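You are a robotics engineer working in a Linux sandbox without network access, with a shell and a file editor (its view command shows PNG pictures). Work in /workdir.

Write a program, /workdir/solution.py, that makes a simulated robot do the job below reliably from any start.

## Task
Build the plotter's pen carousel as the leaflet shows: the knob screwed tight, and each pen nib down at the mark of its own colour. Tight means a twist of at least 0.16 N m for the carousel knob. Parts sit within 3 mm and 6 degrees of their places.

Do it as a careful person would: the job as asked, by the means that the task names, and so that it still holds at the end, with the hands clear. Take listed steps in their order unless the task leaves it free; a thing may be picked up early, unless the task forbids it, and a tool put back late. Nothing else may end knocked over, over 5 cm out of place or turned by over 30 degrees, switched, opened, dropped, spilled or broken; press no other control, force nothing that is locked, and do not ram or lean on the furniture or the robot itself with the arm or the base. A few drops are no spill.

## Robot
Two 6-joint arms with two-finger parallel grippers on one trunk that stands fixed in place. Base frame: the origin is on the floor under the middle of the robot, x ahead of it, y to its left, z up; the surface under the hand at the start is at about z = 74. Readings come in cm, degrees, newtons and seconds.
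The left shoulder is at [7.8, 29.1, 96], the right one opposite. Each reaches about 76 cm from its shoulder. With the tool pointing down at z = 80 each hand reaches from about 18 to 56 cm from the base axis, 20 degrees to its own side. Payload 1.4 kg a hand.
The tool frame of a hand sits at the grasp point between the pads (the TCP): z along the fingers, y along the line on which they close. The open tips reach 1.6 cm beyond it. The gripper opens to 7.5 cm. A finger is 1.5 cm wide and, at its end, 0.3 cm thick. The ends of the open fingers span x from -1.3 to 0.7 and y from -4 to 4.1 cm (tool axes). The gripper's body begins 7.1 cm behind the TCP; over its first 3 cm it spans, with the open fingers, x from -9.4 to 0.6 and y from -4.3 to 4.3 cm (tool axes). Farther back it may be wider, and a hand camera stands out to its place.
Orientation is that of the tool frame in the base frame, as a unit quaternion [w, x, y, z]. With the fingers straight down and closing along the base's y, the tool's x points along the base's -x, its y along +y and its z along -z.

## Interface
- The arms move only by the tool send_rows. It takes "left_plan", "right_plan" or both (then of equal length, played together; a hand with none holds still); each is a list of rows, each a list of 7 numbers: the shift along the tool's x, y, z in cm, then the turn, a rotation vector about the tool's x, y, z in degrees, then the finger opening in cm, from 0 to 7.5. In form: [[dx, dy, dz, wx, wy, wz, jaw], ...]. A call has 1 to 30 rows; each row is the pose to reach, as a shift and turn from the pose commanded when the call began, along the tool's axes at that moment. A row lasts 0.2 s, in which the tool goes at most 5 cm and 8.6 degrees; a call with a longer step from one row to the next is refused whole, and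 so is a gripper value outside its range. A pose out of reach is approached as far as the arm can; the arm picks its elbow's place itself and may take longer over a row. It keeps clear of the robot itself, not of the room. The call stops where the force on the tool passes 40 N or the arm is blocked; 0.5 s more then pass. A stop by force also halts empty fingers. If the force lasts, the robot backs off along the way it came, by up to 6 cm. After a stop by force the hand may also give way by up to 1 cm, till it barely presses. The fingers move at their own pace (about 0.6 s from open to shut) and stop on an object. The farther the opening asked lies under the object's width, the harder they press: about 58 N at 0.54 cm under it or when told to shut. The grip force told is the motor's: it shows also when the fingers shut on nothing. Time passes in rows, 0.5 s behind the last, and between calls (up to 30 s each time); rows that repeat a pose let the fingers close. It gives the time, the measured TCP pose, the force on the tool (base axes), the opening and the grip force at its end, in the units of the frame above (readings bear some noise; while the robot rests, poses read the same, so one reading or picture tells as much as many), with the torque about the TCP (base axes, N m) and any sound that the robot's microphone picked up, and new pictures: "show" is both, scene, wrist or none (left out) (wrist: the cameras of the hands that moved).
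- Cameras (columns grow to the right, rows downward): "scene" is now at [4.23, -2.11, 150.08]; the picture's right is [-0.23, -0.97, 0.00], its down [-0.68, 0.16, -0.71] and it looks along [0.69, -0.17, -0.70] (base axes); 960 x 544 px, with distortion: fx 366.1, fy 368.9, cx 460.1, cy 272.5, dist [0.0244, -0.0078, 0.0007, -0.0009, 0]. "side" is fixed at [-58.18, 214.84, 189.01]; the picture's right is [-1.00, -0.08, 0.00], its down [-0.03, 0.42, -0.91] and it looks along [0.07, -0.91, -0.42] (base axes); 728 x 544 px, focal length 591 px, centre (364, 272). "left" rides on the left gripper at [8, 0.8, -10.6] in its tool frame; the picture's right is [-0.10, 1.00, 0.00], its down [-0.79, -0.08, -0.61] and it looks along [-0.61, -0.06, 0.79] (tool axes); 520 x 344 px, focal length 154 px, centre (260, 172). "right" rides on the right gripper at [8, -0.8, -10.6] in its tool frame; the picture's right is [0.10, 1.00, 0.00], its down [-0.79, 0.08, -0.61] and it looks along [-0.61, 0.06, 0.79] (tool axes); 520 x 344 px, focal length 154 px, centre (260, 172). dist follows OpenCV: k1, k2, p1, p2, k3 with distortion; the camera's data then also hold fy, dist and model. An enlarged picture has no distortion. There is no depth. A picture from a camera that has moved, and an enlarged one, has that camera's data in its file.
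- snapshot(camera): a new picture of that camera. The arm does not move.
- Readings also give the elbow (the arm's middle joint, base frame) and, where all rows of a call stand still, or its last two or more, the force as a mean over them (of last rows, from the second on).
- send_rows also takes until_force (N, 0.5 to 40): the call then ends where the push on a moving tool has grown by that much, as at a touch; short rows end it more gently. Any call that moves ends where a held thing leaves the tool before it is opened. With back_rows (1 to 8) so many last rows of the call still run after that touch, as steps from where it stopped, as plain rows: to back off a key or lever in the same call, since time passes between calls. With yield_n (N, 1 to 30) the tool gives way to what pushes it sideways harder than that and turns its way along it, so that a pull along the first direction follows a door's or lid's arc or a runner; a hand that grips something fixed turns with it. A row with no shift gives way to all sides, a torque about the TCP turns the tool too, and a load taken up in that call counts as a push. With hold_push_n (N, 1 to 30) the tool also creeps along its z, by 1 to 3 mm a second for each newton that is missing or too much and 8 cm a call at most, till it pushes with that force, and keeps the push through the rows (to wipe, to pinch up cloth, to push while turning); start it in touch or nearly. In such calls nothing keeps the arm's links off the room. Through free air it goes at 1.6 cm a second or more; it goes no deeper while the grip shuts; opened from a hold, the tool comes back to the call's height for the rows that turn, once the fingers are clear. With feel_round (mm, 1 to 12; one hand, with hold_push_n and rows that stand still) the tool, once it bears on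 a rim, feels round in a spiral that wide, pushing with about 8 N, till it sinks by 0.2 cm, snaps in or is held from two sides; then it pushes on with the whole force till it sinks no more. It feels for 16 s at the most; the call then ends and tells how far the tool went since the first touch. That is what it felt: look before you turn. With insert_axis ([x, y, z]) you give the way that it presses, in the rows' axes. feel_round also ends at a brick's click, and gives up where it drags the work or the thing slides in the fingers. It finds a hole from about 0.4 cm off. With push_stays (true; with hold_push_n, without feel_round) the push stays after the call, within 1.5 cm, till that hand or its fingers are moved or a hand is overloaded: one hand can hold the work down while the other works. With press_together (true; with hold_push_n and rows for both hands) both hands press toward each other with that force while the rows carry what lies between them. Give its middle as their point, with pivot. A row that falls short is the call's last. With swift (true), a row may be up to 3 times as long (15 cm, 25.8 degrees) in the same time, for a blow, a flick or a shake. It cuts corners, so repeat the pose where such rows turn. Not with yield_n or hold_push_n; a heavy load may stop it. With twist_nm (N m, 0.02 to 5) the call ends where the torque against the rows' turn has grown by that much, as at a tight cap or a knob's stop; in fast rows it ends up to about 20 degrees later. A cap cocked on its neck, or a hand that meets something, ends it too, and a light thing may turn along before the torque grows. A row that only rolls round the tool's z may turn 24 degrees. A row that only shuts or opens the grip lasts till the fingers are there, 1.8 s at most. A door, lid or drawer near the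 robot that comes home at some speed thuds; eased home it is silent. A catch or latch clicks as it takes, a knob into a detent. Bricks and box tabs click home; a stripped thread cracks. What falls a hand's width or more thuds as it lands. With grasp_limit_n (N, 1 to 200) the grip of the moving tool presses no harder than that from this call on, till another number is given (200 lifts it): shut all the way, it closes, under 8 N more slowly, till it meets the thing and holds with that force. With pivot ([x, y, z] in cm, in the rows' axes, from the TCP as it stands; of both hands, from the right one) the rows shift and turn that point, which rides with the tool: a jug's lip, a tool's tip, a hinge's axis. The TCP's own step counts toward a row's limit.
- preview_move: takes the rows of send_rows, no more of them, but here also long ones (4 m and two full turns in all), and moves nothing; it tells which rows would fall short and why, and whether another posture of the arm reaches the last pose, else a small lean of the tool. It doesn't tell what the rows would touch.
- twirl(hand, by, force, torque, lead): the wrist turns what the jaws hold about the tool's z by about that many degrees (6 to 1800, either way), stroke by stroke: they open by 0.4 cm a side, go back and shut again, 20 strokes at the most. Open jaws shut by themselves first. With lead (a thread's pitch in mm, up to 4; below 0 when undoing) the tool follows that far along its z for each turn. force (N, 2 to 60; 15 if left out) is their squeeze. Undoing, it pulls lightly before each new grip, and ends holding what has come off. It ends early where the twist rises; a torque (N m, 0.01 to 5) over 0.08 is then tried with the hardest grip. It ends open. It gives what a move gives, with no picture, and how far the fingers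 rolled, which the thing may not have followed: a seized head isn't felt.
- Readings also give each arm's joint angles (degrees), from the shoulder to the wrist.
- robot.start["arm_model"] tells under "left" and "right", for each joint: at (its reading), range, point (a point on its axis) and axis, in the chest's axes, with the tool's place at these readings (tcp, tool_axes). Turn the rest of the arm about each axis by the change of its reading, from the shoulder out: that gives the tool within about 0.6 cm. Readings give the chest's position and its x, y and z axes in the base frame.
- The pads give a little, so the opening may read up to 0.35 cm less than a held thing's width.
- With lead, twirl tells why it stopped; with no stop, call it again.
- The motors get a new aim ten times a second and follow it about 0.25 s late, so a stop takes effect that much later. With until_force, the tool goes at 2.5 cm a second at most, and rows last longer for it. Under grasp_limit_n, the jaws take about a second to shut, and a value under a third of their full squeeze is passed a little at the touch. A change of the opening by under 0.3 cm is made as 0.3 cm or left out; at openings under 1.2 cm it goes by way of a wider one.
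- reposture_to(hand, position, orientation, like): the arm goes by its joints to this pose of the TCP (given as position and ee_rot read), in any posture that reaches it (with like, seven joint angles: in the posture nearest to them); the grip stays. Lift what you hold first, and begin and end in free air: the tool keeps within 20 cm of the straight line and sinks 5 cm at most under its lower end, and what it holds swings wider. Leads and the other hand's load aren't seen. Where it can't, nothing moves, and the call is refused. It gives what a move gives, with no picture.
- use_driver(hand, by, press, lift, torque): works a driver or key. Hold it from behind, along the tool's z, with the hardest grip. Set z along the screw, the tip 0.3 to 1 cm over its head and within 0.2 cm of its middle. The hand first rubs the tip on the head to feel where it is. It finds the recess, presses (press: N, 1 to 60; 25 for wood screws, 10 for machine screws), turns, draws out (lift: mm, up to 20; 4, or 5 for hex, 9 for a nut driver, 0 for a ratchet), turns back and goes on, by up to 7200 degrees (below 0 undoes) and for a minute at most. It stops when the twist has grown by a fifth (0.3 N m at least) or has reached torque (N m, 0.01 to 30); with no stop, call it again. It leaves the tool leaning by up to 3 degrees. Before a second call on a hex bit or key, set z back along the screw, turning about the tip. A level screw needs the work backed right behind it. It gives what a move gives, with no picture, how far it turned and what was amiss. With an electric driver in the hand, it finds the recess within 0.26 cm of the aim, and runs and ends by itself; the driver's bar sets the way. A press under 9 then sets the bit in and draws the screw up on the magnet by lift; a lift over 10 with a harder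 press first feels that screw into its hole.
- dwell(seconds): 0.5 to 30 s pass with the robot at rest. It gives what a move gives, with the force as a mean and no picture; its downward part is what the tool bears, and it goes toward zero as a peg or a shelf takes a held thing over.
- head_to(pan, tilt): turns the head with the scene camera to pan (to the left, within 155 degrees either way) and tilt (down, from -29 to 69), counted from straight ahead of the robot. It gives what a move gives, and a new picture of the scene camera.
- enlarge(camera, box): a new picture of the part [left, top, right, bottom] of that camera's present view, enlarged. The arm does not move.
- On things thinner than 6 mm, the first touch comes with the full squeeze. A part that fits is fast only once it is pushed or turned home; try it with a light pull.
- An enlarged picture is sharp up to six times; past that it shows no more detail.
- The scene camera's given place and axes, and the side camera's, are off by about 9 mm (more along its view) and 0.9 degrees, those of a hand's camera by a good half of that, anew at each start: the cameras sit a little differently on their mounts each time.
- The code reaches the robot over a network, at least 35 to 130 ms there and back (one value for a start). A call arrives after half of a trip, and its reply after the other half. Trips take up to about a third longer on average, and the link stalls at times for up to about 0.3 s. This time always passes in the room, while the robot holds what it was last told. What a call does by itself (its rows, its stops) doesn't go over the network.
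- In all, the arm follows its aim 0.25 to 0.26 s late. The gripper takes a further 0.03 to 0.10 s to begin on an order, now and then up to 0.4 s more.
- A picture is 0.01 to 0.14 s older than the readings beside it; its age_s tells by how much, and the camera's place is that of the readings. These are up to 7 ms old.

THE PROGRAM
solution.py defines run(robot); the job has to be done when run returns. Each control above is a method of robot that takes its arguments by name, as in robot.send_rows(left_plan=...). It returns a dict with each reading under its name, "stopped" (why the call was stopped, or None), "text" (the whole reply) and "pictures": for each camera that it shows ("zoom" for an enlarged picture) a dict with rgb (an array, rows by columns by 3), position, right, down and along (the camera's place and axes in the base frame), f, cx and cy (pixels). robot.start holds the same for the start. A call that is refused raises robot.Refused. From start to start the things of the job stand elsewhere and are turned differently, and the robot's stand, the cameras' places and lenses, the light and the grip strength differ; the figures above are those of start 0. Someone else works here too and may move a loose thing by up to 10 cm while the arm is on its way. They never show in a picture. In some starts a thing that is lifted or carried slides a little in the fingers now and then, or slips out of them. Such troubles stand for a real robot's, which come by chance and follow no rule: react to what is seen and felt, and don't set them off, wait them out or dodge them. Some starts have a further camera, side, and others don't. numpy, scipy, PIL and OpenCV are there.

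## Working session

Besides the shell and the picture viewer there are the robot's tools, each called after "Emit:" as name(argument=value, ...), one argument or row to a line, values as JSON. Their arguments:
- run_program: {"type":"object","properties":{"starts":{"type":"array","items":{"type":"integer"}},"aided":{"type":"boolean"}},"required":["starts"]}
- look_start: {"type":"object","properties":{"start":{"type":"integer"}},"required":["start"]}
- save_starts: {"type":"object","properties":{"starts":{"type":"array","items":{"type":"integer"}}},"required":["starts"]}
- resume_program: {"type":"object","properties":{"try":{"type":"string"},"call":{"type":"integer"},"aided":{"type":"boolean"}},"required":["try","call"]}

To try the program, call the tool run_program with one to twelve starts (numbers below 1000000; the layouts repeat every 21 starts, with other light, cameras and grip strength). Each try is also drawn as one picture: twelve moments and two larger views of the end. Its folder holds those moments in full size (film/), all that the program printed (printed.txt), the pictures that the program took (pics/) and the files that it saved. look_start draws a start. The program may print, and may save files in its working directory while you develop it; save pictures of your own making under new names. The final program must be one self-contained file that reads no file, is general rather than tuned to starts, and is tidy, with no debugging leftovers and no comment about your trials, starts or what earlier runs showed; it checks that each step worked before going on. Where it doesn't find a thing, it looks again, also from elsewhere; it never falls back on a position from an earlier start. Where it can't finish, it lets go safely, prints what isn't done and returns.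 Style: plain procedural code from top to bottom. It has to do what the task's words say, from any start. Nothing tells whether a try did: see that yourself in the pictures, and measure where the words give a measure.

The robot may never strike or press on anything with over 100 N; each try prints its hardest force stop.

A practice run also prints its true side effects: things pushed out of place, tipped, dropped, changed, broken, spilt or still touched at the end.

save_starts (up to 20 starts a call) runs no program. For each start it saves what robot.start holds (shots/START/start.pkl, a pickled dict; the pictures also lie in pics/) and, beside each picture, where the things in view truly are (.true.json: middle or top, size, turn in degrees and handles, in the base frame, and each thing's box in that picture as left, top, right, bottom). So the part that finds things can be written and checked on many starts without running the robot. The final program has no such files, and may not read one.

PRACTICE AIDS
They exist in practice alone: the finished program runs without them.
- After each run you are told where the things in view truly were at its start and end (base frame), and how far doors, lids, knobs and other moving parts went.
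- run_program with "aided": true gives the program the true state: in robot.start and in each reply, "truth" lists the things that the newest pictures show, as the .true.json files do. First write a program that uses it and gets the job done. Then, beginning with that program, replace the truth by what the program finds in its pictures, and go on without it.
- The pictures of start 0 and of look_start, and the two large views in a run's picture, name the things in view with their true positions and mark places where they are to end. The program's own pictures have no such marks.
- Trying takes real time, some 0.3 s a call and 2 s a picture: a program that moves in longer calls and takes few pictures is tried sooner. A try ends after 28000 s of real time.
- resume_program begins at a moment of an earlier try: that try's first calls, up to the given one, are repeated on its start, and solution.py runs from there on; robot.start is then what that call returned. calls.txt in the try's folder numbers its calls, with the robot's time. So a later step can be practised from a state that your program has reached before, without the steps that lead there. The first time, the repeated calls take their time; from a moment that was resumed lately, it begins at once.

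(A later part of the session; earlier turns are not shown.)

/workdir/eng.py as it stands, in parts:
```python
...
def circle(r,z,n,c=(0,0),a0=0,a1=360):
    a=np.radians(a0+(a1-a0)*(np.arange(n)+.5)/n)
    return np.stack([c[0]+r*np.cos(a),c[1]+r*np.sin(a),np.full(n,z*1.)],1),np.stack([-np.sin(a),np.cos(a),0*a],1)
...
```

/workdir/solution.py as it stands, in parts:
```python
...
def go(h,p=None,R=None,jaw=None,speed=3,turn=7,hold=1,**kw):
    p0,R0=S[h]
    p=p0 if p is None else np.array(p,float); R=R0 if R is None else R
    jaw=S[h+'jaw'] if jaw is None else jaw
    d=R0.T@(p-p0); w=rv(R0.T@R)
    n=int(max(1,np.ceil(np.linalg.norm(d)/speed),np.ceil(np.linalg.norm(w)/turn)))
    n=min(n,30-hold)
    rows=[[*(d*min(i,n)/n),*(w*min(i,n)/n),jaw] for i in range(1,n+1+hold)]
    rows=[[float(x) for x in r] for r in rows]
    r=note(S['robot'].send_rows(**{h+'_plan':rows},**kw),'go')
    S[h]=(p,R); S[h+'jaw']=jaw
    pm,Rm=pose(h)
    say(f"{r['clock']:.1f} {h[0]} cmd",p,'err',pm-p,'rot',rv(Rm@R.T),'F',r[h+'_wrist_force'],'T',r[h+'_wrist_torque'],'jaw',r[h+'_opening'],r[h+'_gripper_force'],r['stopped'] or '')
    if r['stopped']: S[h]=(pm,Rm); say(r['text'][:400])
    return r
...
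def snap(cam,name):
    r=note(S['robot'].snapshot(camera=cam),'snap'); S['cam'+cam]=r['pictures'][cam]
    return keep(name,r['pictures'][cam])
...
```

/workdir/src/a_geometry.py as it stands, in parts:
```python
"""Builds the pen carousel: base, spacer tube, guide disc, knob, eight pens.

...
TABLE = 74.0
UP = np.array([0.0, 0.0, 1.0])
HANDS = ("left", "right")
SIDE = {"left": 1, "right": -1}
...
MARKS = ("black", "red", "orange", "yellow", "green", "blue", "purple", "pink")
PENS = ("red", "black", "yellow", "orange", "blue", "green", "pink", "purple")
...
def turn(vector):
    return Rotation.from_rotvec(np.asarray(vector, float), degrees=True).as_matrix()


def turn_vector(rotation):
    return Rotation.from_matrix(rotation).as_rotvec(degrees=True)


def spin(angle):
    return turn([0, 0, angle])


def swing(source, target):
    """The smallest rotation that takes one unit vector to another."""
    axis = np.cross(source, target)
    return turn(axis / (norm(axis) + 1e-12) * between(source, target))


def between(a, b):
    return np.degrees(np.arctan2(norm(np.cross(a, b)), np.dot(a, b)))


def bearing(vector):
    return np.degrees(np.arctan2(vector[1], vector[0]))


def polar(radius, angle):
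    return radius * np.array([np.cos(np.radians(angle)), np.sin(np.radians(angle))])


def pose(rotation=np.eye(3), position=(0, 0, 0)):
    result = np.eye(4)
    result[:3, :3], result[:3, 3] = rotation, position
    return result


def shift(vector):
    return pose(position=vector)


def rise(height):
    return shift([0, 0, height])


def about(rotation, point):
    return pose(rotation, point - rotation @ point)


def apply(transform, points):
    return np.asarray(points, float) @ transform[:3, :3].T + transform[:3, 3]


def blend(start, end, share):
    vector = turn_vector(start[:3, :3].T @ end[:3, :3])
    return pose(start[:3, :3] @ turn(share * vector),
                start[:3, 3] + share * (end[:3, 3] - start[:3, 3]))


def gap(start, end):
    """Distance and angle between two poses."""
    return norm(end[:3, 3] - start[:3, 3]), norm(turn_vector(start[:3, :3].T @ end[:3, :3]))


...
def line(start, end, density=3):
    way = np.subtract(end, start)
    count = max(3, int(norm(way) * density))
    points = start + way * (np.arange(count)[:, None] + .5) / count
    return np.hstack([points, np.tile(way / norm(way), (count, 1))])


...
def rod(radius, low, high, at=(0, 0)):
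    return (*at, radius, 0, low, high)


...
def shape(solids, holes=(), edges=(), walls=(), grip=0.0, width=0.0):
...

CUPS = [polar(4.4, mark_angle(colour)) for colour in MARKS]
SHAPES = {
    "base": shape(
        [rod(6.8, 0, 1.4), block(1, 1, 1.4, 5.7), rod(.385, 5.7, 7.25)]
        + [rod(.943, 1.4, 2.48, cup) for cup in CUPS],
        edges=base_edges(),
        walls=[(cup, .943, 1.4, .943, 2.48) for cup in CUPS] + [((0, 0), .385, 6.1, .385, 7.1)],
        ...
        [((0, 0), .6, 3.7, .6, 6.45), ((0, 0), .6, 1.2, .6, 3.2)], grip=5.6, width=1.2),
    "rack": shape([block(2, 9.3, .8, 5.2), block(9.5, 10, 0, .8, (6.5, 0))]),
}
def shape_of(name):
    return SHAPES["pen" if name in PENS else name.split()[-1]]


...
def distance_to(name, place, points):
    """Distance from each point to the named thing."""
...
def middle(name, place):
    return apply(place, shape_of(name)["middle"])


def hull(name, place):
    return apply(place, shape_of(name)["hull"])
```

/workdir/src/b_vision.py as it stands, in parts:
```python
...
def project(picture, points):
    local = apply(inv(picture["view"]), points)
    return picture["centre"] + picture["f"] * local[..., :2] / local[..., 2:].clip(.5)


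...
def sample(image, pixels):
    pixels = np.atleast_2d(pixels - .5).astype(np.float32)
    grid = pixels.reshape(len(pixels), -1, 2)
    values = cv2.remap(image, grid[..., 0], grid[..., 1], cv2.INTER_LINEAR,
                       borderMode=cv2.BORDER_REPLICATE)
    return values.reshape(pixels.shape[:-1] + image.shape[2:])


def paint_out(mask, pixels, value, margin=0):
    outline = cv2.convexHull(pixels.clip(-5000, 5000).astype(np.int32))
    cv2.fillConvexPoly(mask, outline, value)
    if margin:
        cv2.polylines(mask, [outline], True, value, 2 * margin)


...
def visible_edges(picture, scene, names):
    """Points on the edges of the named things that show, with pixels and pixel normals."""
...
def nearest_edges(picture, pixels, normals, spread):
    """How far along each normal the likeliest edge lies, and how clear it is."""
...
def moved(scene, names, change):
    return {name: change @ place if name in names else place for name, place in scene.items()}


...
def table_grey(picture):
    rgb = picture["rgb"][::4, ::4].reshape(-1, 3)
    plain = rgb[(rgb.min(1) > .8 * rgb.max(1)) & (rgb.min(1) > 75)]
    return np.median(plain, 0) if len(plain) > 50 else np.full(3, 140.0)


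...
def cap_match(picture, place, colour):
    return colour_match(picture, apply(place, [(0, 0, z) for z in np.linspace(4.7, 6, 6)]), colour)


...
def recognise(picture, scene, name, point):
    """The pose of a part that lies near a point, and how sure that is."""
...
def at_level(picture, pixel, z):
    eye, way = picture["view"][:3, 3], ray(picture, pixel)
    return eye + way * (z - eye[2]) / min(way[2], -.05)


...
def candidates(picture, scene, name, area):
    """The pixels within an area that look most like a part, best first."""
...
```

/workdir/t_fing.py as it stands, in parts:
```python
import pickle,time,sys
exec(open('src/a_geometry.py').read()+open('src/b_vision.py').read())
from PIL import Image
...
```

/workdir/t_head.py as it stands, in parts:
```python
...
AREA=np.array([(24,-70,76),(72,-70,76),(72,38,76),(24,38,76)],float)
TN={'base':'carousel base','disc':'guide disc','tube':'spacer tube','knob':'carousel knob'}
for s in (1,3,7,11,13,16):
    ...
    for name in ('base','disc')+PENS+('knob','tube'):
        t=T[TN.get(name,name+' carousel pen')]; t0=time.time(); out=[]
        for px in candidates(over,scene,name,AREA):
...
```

```bash
cd /workdir && python3 - <<'E'
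s=open('src/a_geometry.py').read()
s=s.replace('''CUPS = [polar''','''def finger_edges():
    """The outline of the two open fingertips, in the tool's frame."""
    inner = np.array([(.55, 3.75, 1.55), (-.55, 3.75, 1.55), (-1.49, 3.75, .56), (-2.55, 3.75, -.9)])
    pairs = [*zip(inner, inner[1:]), (np.array([.55, 4.02, 1.55]), np.array([.57, 4.34, -.4]))]
    return [line(a * (1, side, 1), b * (1, side, 1), 7) for a, b in pairs for side in (-1, 1)]


CUPS = [polar''')
s=s.replace('''    "rack": shape(''','''    "fingers": shape([rod(.1, 0, .1)], edges=finger_edges()),
    "rack": shape(''')
open('src/a_geometry.py','w').write(s)
E
cat > src/c_robot.py <<'E'

# --------------------------------------------------------------- the robot

state = {}      # the robot, its lenses, the head's view and its last overview
readings = {}   # the robot's newest readings
arms = {}       # for each hand: its calibration, its jaw and what it holds
scene = {}      # where each thing is
seated = []     # the base and the parts that sit on it

PAD = np.array([0, 0, .9])      # the point between the fingertips that takes a part
FINGER = [(.55, 1.55, .3), (-.55, 1.55, .3), (-1.5, .6, .4), (.6, -.4, .6), (-2.6, -.9, .6),
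          (.6, -3.4, 1.9), (-5.6, -3.5, .6), (.6, -6, 2.8), (-9.4, -5.4, 1), (-9.4, -7, 2.8)]


def call(control, **arguments):
    reply = getattr(state["robot"], control)(**arguments)
    readings.update(reply)
    follow_hands()
    return reply


def follow_hands():
    for hand, arm in arms.items():
        if arm["held"]:
            scene[arm["held"]] = tool_pose(hand) @ arm["hold"]


def read_pose(hand):
    w, x, y, z = readings[hand + "_ee_rot"]
    return pose(Rotation.from_quat([x, y, z, w]).as_matrix(), readings[hand + "_position"])


def tool_pose(hand):
    """Where the tool is: its reading, with the error that its camera has shown."""
    return shift(arms[hand]["offset"]) @ read_pose(hand) @ pose(arms[hand]["twist"])


def as_read(hand, goal):
    return shift(-arms[hand]["offset"]) @ goal @ pose(arms[hand]["twist"].T)


def correct_tool(hand, change):
    true, read = change @ tool_pose(hand), read_pose(hand)
    arms[hand].update(offset=true[:3, 3] - read[:3, 3], twist=read[:3, :3].T @ true[:3, :3])
    follow_hands()


def pointing(heading, pitch):
    """A tool that points down, its fingertips pitched toward the heading."""
    return spin(heading) @ turn([0, 180 - pitch, 0])


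def outward(hand, point):
    return bearing(point[:2] - np.array([6, 30 * SIDE[hand]]))


def reachable(hand, goal):
    """Whether the arm's joints can take a pose with some travel to spare."""
    goal = as_read(hand, goal)
    wrist = apply(goal, (-4.4, 0, -16.63)) - (6, 30 * SIDE[hand], 96)
    local = spin(-bearing(wrist)) @ goal[:3, :3]
    pitch = np.degrees(np.arctan2(local[0, 2], local[2, 2])) % 360
    local = turn([0, -pitch, 0]) @ local
    sway = np.degrees(np.arctan2(-local[1, 2], local[2, 2]))
    roll = bearing((turn([-sway, 0, 0]) @ local)[:, 0])
    up, out = np.array([wrist[2], norm(wrist[:2]) - 2]) - polar(7.4, pitch)
    span = np.hypot(up, out)
    bend = np.degrees(np.arccos(np.clip((span ** 2 - 26.4 ** 2 - 25.22 ** 2) / (2 * 26.4 * 25.22), -1, 1)))
    shoulder = bearing((up, out)) - bearing((26.4, 0) + polar(25.22, bend))
    flex = pitch - shoulder - bend - 13.76
    return span < 50.6 and bend < 155 and shoulder > -80 and max(abs(flex), abs(sway), abs(roll) - 30) < 83


def finger_points(jaw, side):
    return np.array([(x, side * (jaw / 2 + out), z) for x, z, thick in FINGER for out in (0, thick)])


def camera_points(hand):
    """The corners of the hand's camera and points on its stalk, in the tool's frame."""
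    cube = [(a, b, c - 1.25) for a in (-1.25, 0, 1.25) for b in (-1.25, 1.25) for c in (-1.25, 1.25)]
    cube = apply(arms[hand]["mount"], cube)
    return np.vstack([cube, np.linspace((-1.4, 0, -12), cube.mean(0), 7)])


def clearance(points, ignore):
    """The least distance of the points from the things on the table and the tote to their left."""
    room = np.full(points.shape[:-1], 99.0)
    for name, place in scene.items():
        if name not in ignore:
            room = np.minimum(room, distance_to(name, place, points))
    if "left rack" in scene:
        beside = scene["left rack"][1, 3] + 15 - points[..., 1]
        room = np.minimum(room, np.maximum(beside, points[..., 2] - TABLE - 7))
    return room.min(-1)


def room_for(hand, goal, jaw, ignore):
    """The room round the fingers and the camera with the tool at a pose."""
    fingers = apply(goal, np.vstack([finger_points(jaw, -1), finger_points(jaw, 1)]))
    camera = apply(goal, camera_points(hand))
    beside = [name for name in ignore] + [name for name in scene if "rack" in name]
    return min(clearance(fingers, beside) + .5, clearance(fingers + UP * 2, ignore) + .5,
               clearance(camera, ignore), camera[:, 2].min() - TABLE)


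def glide(hand, goals, jaw=None, stride=3.0, **options):
    """Moves the tool through the poses, starting and ending gently."""
    arm, path, last = arms[hand], [], tool_pose(hand)
    arm["jaw"] = arm["jaw"] if jaw is None else jaw
    for goal in goals:
        distance, angle = gap(last, goal)
        count = int(np.ceil(max(distance / stride, angle / 5.2)))
        path += [blend(last, goal, (1 - np.cos(np.pi * (i + 1) / count)) / 2) for i in range(count)]
        last = goal
    path, origin = path + [last], read_pose(hand)
    for first in range(0, len(path), 30):
        steps = [inv(origin) @ as_read(hand, place) for place in path[first:first + 30]]
        rows = [[*step[:3, 3].tolist(), *turn_vector(step[:3, :3]).tolist(), float(arm["jaw"])]
                for step in steps]
        reply = call("send_rows", **{hand + "_plan": rows}, **options)
        if reply["stopped"]:
            return reply["stopped"]
        origin = origin @ steps[-1]
    return None


def move(hand, *goals, **options):
    stopped = glide(hand, goals, **options)
    if stopped:
        raise RuntimeError(f"the {hand} hand was stopped: {stopped}")


def settle(hand, goal, **options):
    """Moves the tool to a pose and takes up what the soft joints leave over."""
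    for _ in range(3):
        move(hand, goal, **options)
        distance, angle = gap(tool_pose(hand), goal)
        if distance < .08 and angle < .6:
            return


def travel(hand, goal, jaw=None):
    """Moves the tool to a pose by the lowest way that clears everything."""
    start, arm = tool_pose(hand), arms[hand]
    body = [finger_points(7.5, -1), finger_points(7.5, 1), camera_points(hand)]
    if arm["held"]:
        body.append(hull(arm["held"], arm["hold"]))
    for level in min(start[2, 3], goal[2, 3]) + np.arange(0, 20, 1.5):
        ends = [rise(max(0, level - end[2, 3])) @ end for end in (start, goal)]
        swept = np.vstack([apply(blend(*ends, share), np.vstack(body)) for share in np.linspace(0, 1, 40)])
        if clearance(swept, [arm["held"]]) > 1.8 and swept[:, 2].min() > TABLE + 1.5:
            break
    move(hand, ends[0])
    move(hand, ends[1], goal, jaw=jaw)


def set_jaw(hand, jaw, **options):
    arms[hand]["jaw"] = jaw
    call("send_rows", **{hand + "_plan": [[0, 0, 0, 0, 0, 0, float(jaw)]] * 3}, **options)


def park(hand):
    goal = pose(pointing(55 * SIDE[hand], 10), (19, 51 * SIDE[hand], 100))
    if gap(tool_pose(hand), goal)[0] > 4:
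        travel(hand, goal)


# ----------------------------------------------------------------- looking

def camera_view(shot):
    axes = np.stack([shot["right"], shot["down"], shot["along"]], 1)
    return pose(Rotation.from_matrix(axes).as_matrix(), shot["position"])


def photograph(camera, points, margin):
    """An enlarged picture that holds the points, with a margin round them."""
    view = state["head"] if camera == "scene" else tool_pose(camera) @ arms[camera]["mount"]
    lens = dict(state["lenses"][camera], view=view)
    pixels, size = project(lens, points).clip(0, lens["size"]), lens["size"]
    spare = margin * lens["f"] / norm(points - view[:3, 3], axis=1).min()
    half = size * np.clip(((np.ptp(pixels, axis=0) / 2 + spare) / size).max(), 1 / 12, .5)
    centre = ((pixels.min(0) + pixels.max(0)) / 2).clip(half, size - half)
    box = np.hstack([centre - half, centre + half]).round().astype(int).tolist()
    picture = prepare(call("enlarge", camera=camera, box=box)["pictures"]["zoom"], view)
    if camera != "scene":
        for side in (-1, 1):
            finger = apply(tool_pose(camera), finger_points(readings[camera + "_opening"], side))
            paint_out(picture["free"], project(picture, finger), 0, 3)
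    return picture


def depth_guesses(picture, point, depths):
    way = point - picture["view"][:3, 3]
    return [shift(way / norm(way) * depth) for depth in depths]


def look_at(hand, names, reach, guess_turns=((0, 0, 0),)):
    """The move of the named things to where a hand's camera sees them, and its score."""
    picture = photograph(hand, hull(names[0], scene[names[0]]), reach + .3)
    point = middle(names[0], scene[names[0]])
    depths = np.linspace(-reach, reach, 1 + 2 * int(reach / .8))
    guesses = [deeper @ about(turn(vector), point) for vector in guess_turns
               for deeper in depth_guesses(picture, point, depths if len(depths) > 1 else [0])]
    change, score = locate(picture, scene, names, guesses, reach, (4, reach))
    if names[0] in PENS and cap_match(picture, change @ scene[names[0]], names[0]) < .15:
        score = 0
    return change, score


def calibrate_camera(hand):
    """Finds from the fingertips how the hand's camera sits on its mount."""
    for x, y, heading in ((31, 18, -55), (31, 26, -80), (33, 30, 0)):
        travel(hand, pose(pointing(heading * SIDE[hand], 0), (x, y * SIDE[hand], TABLE + 13)), 7.5)
        fingers = {"fingers": tool_pose(hand)}
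        picture = photograph(hand, apply(tool_pose(hand), SHAPES["fingers"]["edges"][:, :3]), 1.4)
        picture["free"][:] = 1
        guesses = depth_guesses(picture, tool_pose(hand)[:3, 3], np.arange(-1.75, 1.8, .25))
        change, score = locate(picture, fingers, ["fingers"], guesses, 1.5, (.3, .5))
        if score > .55:
            arms[hand]["mount"] = inv(tool_pose(hand)) @ inv(change) @ picture["view"]
            return
    raise RuntimeError(f"the {hand} camera does not show its fingertips")


def sight_base(hand, reach=1.0, yaws=(0,)):
    """Updates the carousel's place from a hand's camera, and the hand's tilt and height with it."""
    names = [name for name in seated if name in ("base", "disc")]
    change, score = look_at(hand, names, reach, [(0, 0, yaw) for yaw in yaws])
    if score < .4 and len(yaws) == 1:
        change, score = look_at(hand, names, 3, [(0, 0, yaw) for yaw in range(-18, 19, 6)])
    if score < .4:
        raise RuntimeError("the base is not where it was")
    seen = change @ scene["base"]
    level = rise(TABLE - seen[2, 3]) @ about(swing(seen[:3, 2], UP), seen[:3, 3])
    scene.update(moved(scene, seated, level @ change))
    correct_tool(hand, level)


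def calibrate_arm(hand):
    """Finds the error of a hand's readings by looking at the base that the head has placed."""
    before, centre = scene["base"], scene["base"][:3, 3]
    heading = outward(hand, centre)
    back = max(4, norm(centre[:2] - (6, 30 * SIDE[hand])) - 50)
    travel(hand, pose(pointing(heading, 25), (*(centre[:2] - polar(back, heading)), TABLE + 15)), 7.5)
    sight_base(hand, 4, (-6, -3, 0, 3, 6))
    change = before @ inv(scene["base"])
    if gap(before, scene["base"])[0] < 4.5:
        scene.update(moved(scene, seated, change))
        correct_tool(hand, change)


def sight_part(hand, name, reach):
    """Updates the place of a part, loose or held, from a hand's camera."""
    change, score = look_at(hand, [name], reach)
    if score < .4:
        leans = [(*polar(tilt, angle), 0) for tilt in (8, 18) for angle in range(0, 360, 60)]
        change, score = max((change, score), look_at(hand, [name], 2, [(0, 0, 0)] + leans),
                            key=lambda fit: fit[1])
    if score < .3:
        raise RuntimeError(f"the {title(name)} is not where it was")
    scene[name] = change @ scene[name]
    if arms[hand]["held"] == name:
        arms[hand]["hold"] = inv(tool_pose(hand)) @ scene[name]


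def title(name):
    return name + " pen" if name in PENS else name


def resting(picture, name, place):
    """Slides a pose along the line of sight until the part rests on what is under it."""
    lowest = hull(name, place)[:, 2].min()
    if name in PENS and place[2, 2] > .9:
        floor = TABLE + 1.9
    else:
        floor = TABLE if name == "base" else TABLE + .4
    way = middle(name, place) - picture["view"][:3, 3]
    place = shift(way * (floor - lowest) / way[2]) @ place
    if place[2, 2] > .995 and name != "disc" or name == "base":
        place = about(swing(place[:3, 2], UP), middle(name, place)) @ place
    return place


def search(camera, names):
    """Looks for the named parts all over a camera's view; gives those it did not find."""
    area = np.array([(24, -70, 76), (73, -70, 76), (73, 38, 76), (24, 38, 76)], float)
    overview, close_ups = photograph(camera, area, 2), []
    if camera == "scene":
        state["overview"] = overview
    for name in names:
        best = None, .33
        for pixel in candidates(overview, scene, name, area):
            point = at_level(overview, pixel, TABLE + (5.5 if name in PENS else 2))
            fitting = [picture for picture in close_ups
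                       if (abs(project(picture, point) / picture["size"] - .5) < (.36, .22)).all()]
            close_ups += [] if fitting else [photograph(camera, point[None], 9)]
            picture = (fitting or close_ups)[-1]
            place, score = recognise(picture, scene, name, point)
            if score > best[1]:
                best = resting(picture, name, place), score
            if score > .48:
                break
        if best[0] is not None:
            scene[name] = best[0]
    return [name for name in names if name not in scene]


def survey(names):
    """Finds the named parts anew, with the head turned this way and that."""
    for hand in HANDS:
        park(hand)
    for name in names:
        scene.pop(name, None)
    for pan, tilt in ((-12, 59), (-35, 55), (12, 55)):
        state["head"] = camera_view(call("head_to", pan=pan, tilt=tilt)["pictures"]["scene"])
        names = search("scene", names)
        if not names:
            return
    raise RuntimeError("not found: " + ", ".join(map(title, names)))


def place_racks():
    """Each rack, with its board behind it, lies under its row of four pens."""
    feet = np.array(sorted((scene[name][:3, 3] for name in PENS), key=lambda foot: foot[1]))
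    for hand, row in (("right", feet[:4]), ("left", feet[4:])):
        scene[hand + " rack"] = pose(spin(bearing(row[-1] - row[0]) - 90), (*row.mean(0)[:2], TABLE))


def free_spot(wish, radius, ignore):
    """The point nearest to a wish at which the table is bare for a radius around."""
    picture = state["overview"]
    rgb = picture["rgb"] / table_grey(picture)
    bare = (rgb.min(2) > .8 * rgb.max(2)) & (rgb.min(2) > .55)
    patch = np.array([(*polar(share * radius, angle), 0) for share in (.3, .7, 1) for angle in range(0, 360, 15)])
    steps = sorted(((x, y) for x in range(-8, 9) for y in range(-14, 15)), key=lambda step: np.hypot(*step))
    for step in steps:
        spot = np.array([*np.add(wish, step), TABLE])
        if (clearance(spot + patch, ignore) > 1
                and sample(bare.astype(np.float32), project(picture, spot + patch)).mean() > .85):
            return spot
    raise RuntimeError("no free room on the table")

E
cat > src/d_job.py <<'E'

# ----------------------------------------------------- taking and putting down

def wide(name):
    """The jaw's opening for going round a part."""
    return min(7.5, shape_of(name)["width"] + (1.6 if name in PENS else 2.6))


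def lean_of(hold):
    """The tool's pitch at which a held part stands upright."""
    return np.degrees(np.arctan2(-hold[0, 2], -hold[2, 2]))


def plan_grasp(name, hands, lean):
    """The hand and its pose, in the part's frame, that take a part with the most room."""
    place, options = scene[name], []
    axis, point = place[:3, 2], apply(place, (0, 0, shape_of(name)["grip"]))
    floor = hull(name, place)[:, 2].min()
    for hand in hands:
        headings = outward(hand, point) + np.arange(-84, 85, 6)
        if name == "base":
            headings = bearing(place[:3, 0]) + np.arange(0, 360, 90)
        for heading in headings:
            for pitch in range(-30, 51, 5):
                rotation = pointing(heading, pitch)
                across = rotation[:, 1] - axis * (rotation[:, 1] @ axis)
                if norm(across) < .88:
                    continue
                rotation = swing(rotation[:, 1], across / norm(across)) @ rotation
                goal = pose(rotation, point - rotation @ PAD)
                tips = apply(goal, np.vstack([finger_points(wide(name), side) for side in (-1, 1)]))
                goal = rise(max(0, floor + .2 - tips[:, 2].min())) @ goal
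                if reachable(hand, goal) and reachable(hand, rise(7) @ goal):
                    aside = abs((heading - outward(hand, point) + 180) % 360 - 180)
                    merit = (min(room_for(hand, goal, wide(name), [name]), 2.2) - .004 * aside
                             - .015 * abs(lean_of(inv(goal) @ place) - lean))
                    options.append((merit, hand, inv(place) @ goal))
    if not options:
        raise RuntimeError(f"the {title(name)} is out of reach")
    return max(options, key=lambda option: option[0])[1:]


def take(name, hands, lean):
    """Grips a part and lifts it clear; gives the hand that holds it."""
    hand, grasp = plan_grasp(name, hands, lean)
    arm = arms[hand]
    park("left" if hand == "right" else "right")
    travel(hand, rise(6) @ scene[name] @ grasp, 7.5)
    for reach, height in ((2.2, 2.8), (.7, 0)):
        if name == "base":
            sight_base(hand, reach)
        else:
            sight_part(hand, name, reach)
        if not height:
            settle(hand, rise(2.6) @ scene[name] @ grasp)
        settle(hand, rise(height) @ scene[name] @ grasp, jaw=wide(name), stride=1.5)
    set_jaw(hand, 0, grasp_limit_n=30)
    if abs(readings[hand + "_opening"] - shape_of(name)["width"]) > .55:
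        raise RuntimeError(f"the fingers missed the {title(name)}")
    hold = inv(tool_pose(hand)) @ scene[name]
    arm.update(held=name, hold=shift([0, -apply(hold, (0, 0, shape_of(name)["grip"]))[1], 0]) @ hold)
    way = scene[name][:3, 2] * 4.6 if name in PENS and scene[name][2, 2] > .9 else UP * 2
    move(hand, shift(way) @ tool_pose(hand), stride=1)
    sight_part(hand, name, .8)
    return hand


def plan_put(hand, places, height):
    """Of several poses for the held part, the one that suits the arm best."""
    arm, options = arms[hand], []
    for place in places:
        goal = place @ inv(arm["hold"])
        if reachable(hand, goal) and reachable(hand, rise(height) @ goal):
            aside = abs((bearing(goal[:3, 1]) - 90 - outward(hand, place[:3, 3]) + 180) % 360 - 180)
            room = room_for(hand, goal, shape_of(arm["held"])["width"] + 1, [arm["held"], "base"])
            options.append((min(room, 1.8) - .01 * aside, place))
    return max(options, key=lambda option: option[0])[1] if options else None


def all_round(position, step=6):
    return [pose(spin(angle), position) for angle in range(0, 360, step)]


def let_go(hand):
    """Opens the fingers a little and lifts them off what they held."""
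    name, arms[hand]["held"] = arms[hand]["held"], None
    set_jaw(hand, shape_of(name)["width"] + 1.2)
    move(hand, rise(3.5) @ tool_pose(hand), stride=1.5)


def set_down(hand, place):
    """Stands the held part on the table."""
    arm = arms[hand]
    travel(hand, rise(2) @ place @ inv(arm["hold"]))
    sight_part(hand, arm["held"], .8)
    settle(hand, rise(1) @ place @ inv(arm["hold"]))
    glide(hand, [rise(-.5) @ place @ inv(arm["hold"])], stride=.3, until_force=8)
    let_go(hand)


# ------------------------------------------------------------------ the job

def bring_base():
    """Stands the base where both hands reach all of it."""
    spot = free_spot((35, -6), 8, ["base"])
    hand = take("base", HANDS, 25)
    set_down(hand, plan_put(hand, all_round(spot), 2))
    sight_base(hand, 1.5)


def seat_of(name):
    """Where a part belongs in the base's frame, and how far above that it first meets the others."""
    if name in PENS:
        return (*CUPS[MARKS.index(name)], 1.5), 3.3
    return {"tube": ((0, 0, 1.4), 4.5), "disc": ((0, 0, 4.2), 1.7), "knob": ((0, 0, 6.0), 1.3)}[name]


def misfit(name, goal):
    """How far a part lies beside a pose, how far above it, and how far it leans from it."""
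    away = scene[name][:3, 3] - goal[:3, 3]
    return norm(away[:2]), away[2], between(scene[name][:3, 2], goal[:3, 2])


def line_up(hand, seat, height):
    """Brings the held part exactly over its seat, by eye."""
    arm = arms[hand]
    for _ in range(6):
        settle(hand, rise(height) @ scene["base"] @ seat @ inv(arm["hold"]), stride=1.5)
        sight_base(hand, .6)
        sight_part(hand, arm["held"], .6)
        goal = rise(height) @ scene["base"] @ seat
        beside, above, lean = misfit(arm["held"], goal)
        if beside < .08 and abs(above) < .2 and lean < 1 and (
                arm["held"] != "disc" or gap(scene["disc"], goal)[1] < 1.2):
            return


def bring_over(hand):
    """Carries the held part to just over its seat; gives the seat."""
    arm = arms[hand]
    position, entry = seat_of(arm["held"])
    clear = entry + (4.8 if arm["held"] in PENS else 2.8)
    places = [scene["base"] @ seat for seat in all_round(position, 90 if arm["held"] == "disc" else 6)]
    place = plan_put(hand, places, clear)
    if place is None:
        raise RuntimeError(f"the {title(arm['held'])} cannot be set in as it is held")
    seat = inv(scene["base"]) @ place
    travel(hand, rise(clear) @ place @ inv(arm["hold"]))
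    sight_base(hand, 2)
    sight_part(hand, arm["held"], .8)
    settle(hand, rise(clear) @ scene["base"] @ seat @ inv(arm["hold"]))
    line_up(hand, seat, entry + .4)
    return seat


def lower(hand, seat, heights):
    """Lowers the held part by stages, and makes sure that it follows."""
    arm = arms[hand]
    for height in heights:
        goal = rise(height) @ scene["base"] @ seat
        glide(hand, [goal @ inv(arm["hold"])], stride=.5)
        sight_base(hand, .6)
        sight_part(hand, arm["held"], .6)


def fit_part(name):
    hand = take(name, HANDS, 20)
    seat = bring_over(hand)
    entry = seat_of(name)[1]
    lower(hand, seat, np.linspace(entry - .8, -.05, 2 if name == "disc" else 3))
    let_go(hand)
    scene[name] = scene["base"] @ seat
    seated.append(name)


def begin(robot):
    state.update(robot=robot, lenses={})
    for record in (readings, arms, scene, seated):
        record.clear()
    readings.update(robot.start)
    for camera in ("scene",) + HANDS:
        shot = robot.start["pictures"][camera]
        state["lenses"][camera] = prepare(shot, camera_view(shot))
    for hand in HANDS:
        arms[hand] = {"mount": inv(read_pose(hand)) @ state["lenses"][hand]["view"], "jaw": 7.5,
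                      "offset": np.zeros(3), "twist": np.eye(3), "held": None, "hold": None}

E
cat > src/dev.py <<'E'

# ======================= development harness (not part of the final program)
import pickle, time, traceback
from PIL import Image
np.set_printoptions(precision=2, suppress=True, linewidth=200)
DEV = dict(n=0, pics=[], truth={}, calls=0)
TN = {'base': 'carousel base', 'disc': 'guide disc', 'tube': 'spacer tube', 'knob': 'carousel knob'}
def say(*a):
    print(*a, file=open('log.txt', 'a'))
_call = call
def call(control, **a):
    before = {h: read_pose(h) for h in HANDS}
    r = _call(control, **a); DEV['calls'] += 1
    for t in r.get('truth') or []: DEV['truth'][t['name']] = t
    if control not in ('enlarge', 'head_to', 'snapshot'):
        for h in HANDS:
            if h + '_plan' in a or a.get('hand') == h:
                rows = a.get(h + '_plan'); T = tool_pose(h); e = ''
                if rows:
                    g = before[h] @ pose(turn(rows[-1][3:6]), rows[-1][:3])
                    e = f"n{len(rows)} d{g[:3,3]-before[h][:3,3]} err{read_pose(h)[:3,3]-g[:3,3]} {gap(g,read_pose(h))[1]:.1f}"
                say(f"  #{DEV['calls']} {r['clock']:.0f}s {h[0]}", T[:3, 3].round(1), e, 'F', np.round(r[h + '_wrist_force']), 'Tz', r[h + '_wrist_torque'][2], 'jaw', r[h + '_opening'], round(r[h + '_gripper_force']),
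                    {k: v for k, v in a.items() if not k.endswith('_plan')} or '', r['stopped'] or '')
                if r['stopped'] or control != 'send_rows' or 'hold_push_n' in a or 'sound' in r['text'].lower() or 'hear' in r['text'].lower():
                    say('    TEXT', ' | '.join(l for l in r['text'].split('\n') if not l.startswith(('left_', 'right_', 'chest', 'head p', 'clock')))[:500])
    return r
_prepare = prepare
def prepare(shot, view):
    p = _prepare(shot, view); p['raw'] = {k: shot[k] for k in ('rgb', 'f', 'cx', 'cy')}; return p
_locate = locate
def locate(picture, sc, names, guesses, reach, slack):
    ch, score = _locate(picture, sc, names, guesses, reach, slack); DEV['n'] += 1
    new = moved(sc, names, ch); n = names[0]; m = middle(n, new[n])
    t = DEV['truth'].get(TN.get(n, n + ' carousel pen'))
    say(f"  L{DEV['n']} {n} {score:.2f} g{len(guesses)} at", m, 'moved', m - middle(n, sc[n]), turn_vector(ch[:3, :3]).round(1), f"tilt {between(new[n][:3,2],UP):.1f}",
        f"true {t['centre']} y{t['yaw']} t{t['tilt']}" if t else '')
    im = picture['raw']['rgb'].copy()
    pts, px, nr = visible_edges(picture, new, names)
    if len(pts) > 3:
        off, w = nearest_edges(picture, px, nr, 1)
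        for p, o, ww in zip(px, off, w): cv2.circle(im, (int((p[0]-.5)*16), int((p[1]-.5)*16)), 14, (0, 255, 0) if abs(o) < 1 and ww > .3 else (255, 0, 0), -1, cv2.LINE_AA, 4)
    Image.fromarray(im).save(f"L{DEV['n']:03d}_{n}.jpg", quality=80)
    if im.shape[1] < 600:
        DEV['pics'].append(dict(id=DEV['n'], png=cv2.imencode('.png', picture['raw']['rgb'])[1], shot={k: picture['raw'][k] for k in ('f', 'cx', 'cy')}, view=picture['view'], free=cv2.imencode('.png', picture['free'])[1], before=dict(sc), scene=new, names=names, score=score,
                                seated=list(seated), held=[a['held'] for a in arms.values()], tools={h: tool_pose(h) for h in HANDS}))
    return ch, score
def traced(name):
    f = globals()[name]
    def g(*a, **k):
        say(f"{name}", *[x for x in a if isinstance(x, (str, int, float))]); r = f(*a, **k)
        if name == 'plan_grasp':
            T = scene[a[0]] @ r[1]; say('   ->', r[0], 'heading', round(bearing(T[:3, 1]) - 90), 'outward', round(outward(r[0], T[:3, 3])), 'lean', round(lean_of(inv(r[1]))), 'room', round(room_for(r[0], T, wide(a[0]), [a[0]]), 1))
        if name in ('calibrate_arm', 'bring_over'): say('   -> offset', arms[a[0]]['offset'], 'twist', turn_vector(arms[a[0]]['twist']))
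        if name == 'take': H = arms[r]['hold']; say('   -> grip point', apply(H, (0, 0, shape_of(a[0])['grip'])), 'lean', round(lean_of(H), 1), 'side', round(np.degrees(H[1, 2]), 1))
        return r
    globals()[name] = g
for _n in TRACE: traced(_n)
_misfit = misfit
def misfit(name, goal):
    r = _misfit(name, goal); say('    misfit', name, np.array(r), 'turn', round(gap(scene[name], goal)[1], 1)); return r
_run = run
def run(robot):
    t0 = time.time()
    try: _run(robot)
    except Exception as e:
        say(traceback.format_exc()); print('EXC', repr(e)[:200])
    say('real', round(time.time() - t0), 'cpu', round(time.process_time()))
    pickle.dump(DEV['pics'], open('fits.pkl', 'wb'))
E
cat > src/x1.py <<'E'
TRACE='survey calibrate_camera calibrate_arm plan_grasp take set_down bring_over line_up lower let_go'.split()
def run(robot):
    begin(robot)
    survey(("base", "disc") + PENS + ("knob", "tube"))
    place_racks()
    seated.append("base")
    for hand in HANDS:
        calibrate_camera(hand)
        calibrate_arm(hand)
        park(hand)
    bring_base()
    for name in ("tube", "disc", "red", "black"):
        fit_part(name)
    for hand in HANDS: park(hand)
E
cat > build.sh <<'E'
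#!/bin/bash
cd /workdir; cat src/a_geometry.py src/b_vision.py src/c_robot.py src/d_job.py "$@" > solution.py && python3 -c "import ast;exec(open('solution.py').read())"
E
chmod +x build.sh; ./build.sh src/x1.py src/dev.py; wc solution.py
```

```text
 1109  6355 49927 solution.py
```

Emit:
run_program(
  starts=[4,7],
  aided=true,
)

```text
start 4: the program ran to its end; ended at 253 s after 205 calls; force stops 0; side effects: none; picture: runs/008_start4/film.png
truly, at the start (base frame, cm): carousel base middle [51.8, -14.7, 77.6], turned -87.0 degrees; spacer tube middle [56.1, -35.4, 76.2], turned -35.0 degrees; guide disc middle [56.6, 6.9, 75.7], turned -104.0 degrees; black carousel pen middle [47.5, 12.9, 79.2], turned -92.0 degrees; red carousel pen middle [46.9, -40.3, 79.2], turned -89.0 degrees; orange carousel pen middle [47.1, -49.1, 79.2], turned -89.0 degrees; yellow carousel pen middle [47.8, 21.7, 79.2], turned -92.0 degrees; green carousel pen middle [47.3, 8.5, 79.2], turned -92.0 degrees; blue carousel pen middle [46.9, -35.9, 79.2], turned -89.0 degrees; purple carousel pen middle [47.6, 17.3, 79.2], turned -92.0 degrees; pink carousel pen middle [47.0, -44.7, 79.2], turned -89.0 degrees; carousel knob middle [56.7, -48.7, 76.0], turned 115.0 degrees; carousel disc board middle [53.9, 14.9, 76.6], turned -92.0 degrees; carousel knob board middle [53.4, -42.4, 76.6], turned -89.0 degrees; small yellow t-shirt middle [34.7, 45.8, 77.5], its own corners (two of the hem, then the upper outer ends) [[26.9, 45.1, 74.5], [34.1, 46.1, 74.5], [39.7, 35.7, 74.5], [29.3, 53.3, 74.5]], the middle of its top edge [43.2, 43.4, 74.9], 21% lying open; shirt tote middle [45.2, 44.5, 77.0], turned -90.0 degrees
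truly, at the end (base frame, cm): carousel base middle [34.8, -8.0, 77.6], turned -49.0 degrees; spacer tube middle [34.8, -8.0, 76.8], turned 31.0 degrees; guide disc middle [34.8, -8.0, 79.1], turned -139.0 degrees; black carousel pen middle [32.8, -11.9, 78.8], turned -105.0 degrees; red carousel pen middle [36.1, -12.1, 78.8], turned -42.0 degrees; orange carousel pen middle [47.0, -49.1, 79.2], turned -89.0 degrees; yellow carousel pen middle [47.8, 21.7, 79.2], turned -92.0 degrees; green carousel pen middle [47.3, 8.5, 79.2], turned -92.0 degrees; blue carousel pen middle [46.8, -35.9, 79.2], turned -89.0 degrees; purple carousel pen middle [47.6, 17.3, 79.2], turned -92.0 degrees; pink carousel pen middle [47.0, -44.7, 79.2], turned -89.0 degrees; carousel knob middle [56.7, -48.7, 76.0], turned 115.0 degrees; small yellow t-shirt middle [34.7, 45.8, 77.5], its own corners (two of the hem, then the upper outer ends) [[26.9, 45.1, 74.5], [34.1, 46.1, 74.5], [39.7, 35.7, 74.5], [29.3, 53.3, 74.5]], the middle of its top edge [43.2, 43.4, 74.9], 21% lying open; shirt tote middle [45.2, 44.5, 77.0], turned -90.0 degrees; carousel knob board middle [53.3, -42.4, 76.6], turned -89.0 degrees; small green t-shirt middle [55.6, 45.2, 77.6], its own corners (two of the hem, then the upper outer ends) [[53.8, 44.4, 76.5], [55.9, 43.8, 74.5], [57.5, 51.3, 74.5], [58.0, 34.8, 75.2]], the middle of its top edge [61.8, 44.9, 74.5], 20% lying open

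start 7: the program ran to its end; ended at 250 s after 215 calls; force stops 0; side effects: none; picture: runs/008_start7/film.png
truly, at the start (base frame, cm): carousel base middle [52.8, -22.6, 77.6], turned -73.0 degrees; spacer tube middle [58.0, -41.4, 76.2], turned 143.0 degrees; guide disc middle [58.8, 18.3, 75.7], turned 2.0 degrees; black carousel pen middle [48.6, 5.8, 79.2], turned -85.0 degrees; red carousel pen middle [47.1, -48.1, 79.2], turned -85.0 degrees; orange carousel pen middle [47.9, -56.9, 79.2], turned -85.0 degrees; yellow carousel pen middle [47.8, 14.6, 79.2], turned -85.0 degrees; green carousel pen middle [49.0, 1.5, 79.2], turned -85.0 degrees; blue carousel pen middle [46.7, -43.7, 79.2], turned -85.0 degrees; purple carousel pen middle [48.2, 10.2, 79.2], turned -85.0 degrees; pink carousel pen middle [47.5, -52.5, 79.2], turned -85.0 degrees; carousel knob middle [61.8, -53.1, 76.0], turned 80.0 degrees; carousel disc board middle [54.8, 8.6, 76.6], turned -85.0 degrees; carousel knob board middle [53.6, -49.7, 76.6], turned -85.0 degrees; small yellow t-shirt middle [34.7, 40.8, 77.5], its own corners (two of the hem, then the upper outer ends) [[26.9, 40.1, 74.5], [34.1, 41.1, 74.5], [39.7, 30.7, 74.5], [29.3, 48.3, 74.5]], the middle of its top edge [43.2, 38.4, 74.9], 21% lying open; shirt tote middle [45.2, 39.5, 77.0], turned -90.0 degrees
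truly, at the end (base frame, cm): carousel base middle [34.1, -6.4, 77.6], turned -47.0 degrees; spacer tube middle [34.1, -6.5, 76.8], turned -156.0 degrees; guide disc middle [34.1, -6.4, 79.1], turned -48.0 degrees; black carousel pen middle [32.2, -10.4, 78.8], turned -123.0 degrees; red carousel pen middle [35.7, -10.5, 78.8], turned -54.0 degrees; orange carousel pen middle [47.9, -56.9, 79.2], turned -85.0 degrees; yellow carousel pen middle [47.8, 14.6, 79.2], turned -85.0 degrees; green carousel pen middle [48.9, 1.5, 79.2], turned -85.0 degrees; blue carousel pen middle [46.7, -43.7, 79.2], turned -85.0 degrees; purple carousel pen middle [48.2, 10.2, 79.2], turned -85.0 degrees; pink carousel pen middle [47.5, -52.5, 79.2], turned -85.0 degrees; carousel knob middle [61.8, -53.1, 76.0], turned 80.0 degrees; small yellow t-shirt middle [34.7, 40.8, 77.5], its own corners (two of the hem, then the upper outer ends) [[26.9, 40.1, 74.5], [34.1, 41.1, 74.5], [39.7, 30.7, 74.5], [29.3, 48.3, 74.5]], the middle of its top edge [43.2, 38.4, 74.9], 21% lying open; shirt tote middle [45.2, 39.5, 77.0], turned -90.0 degrees; carousel knob board middle [53.6, -49.7, 76.6], turned -85.0 degrees
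```

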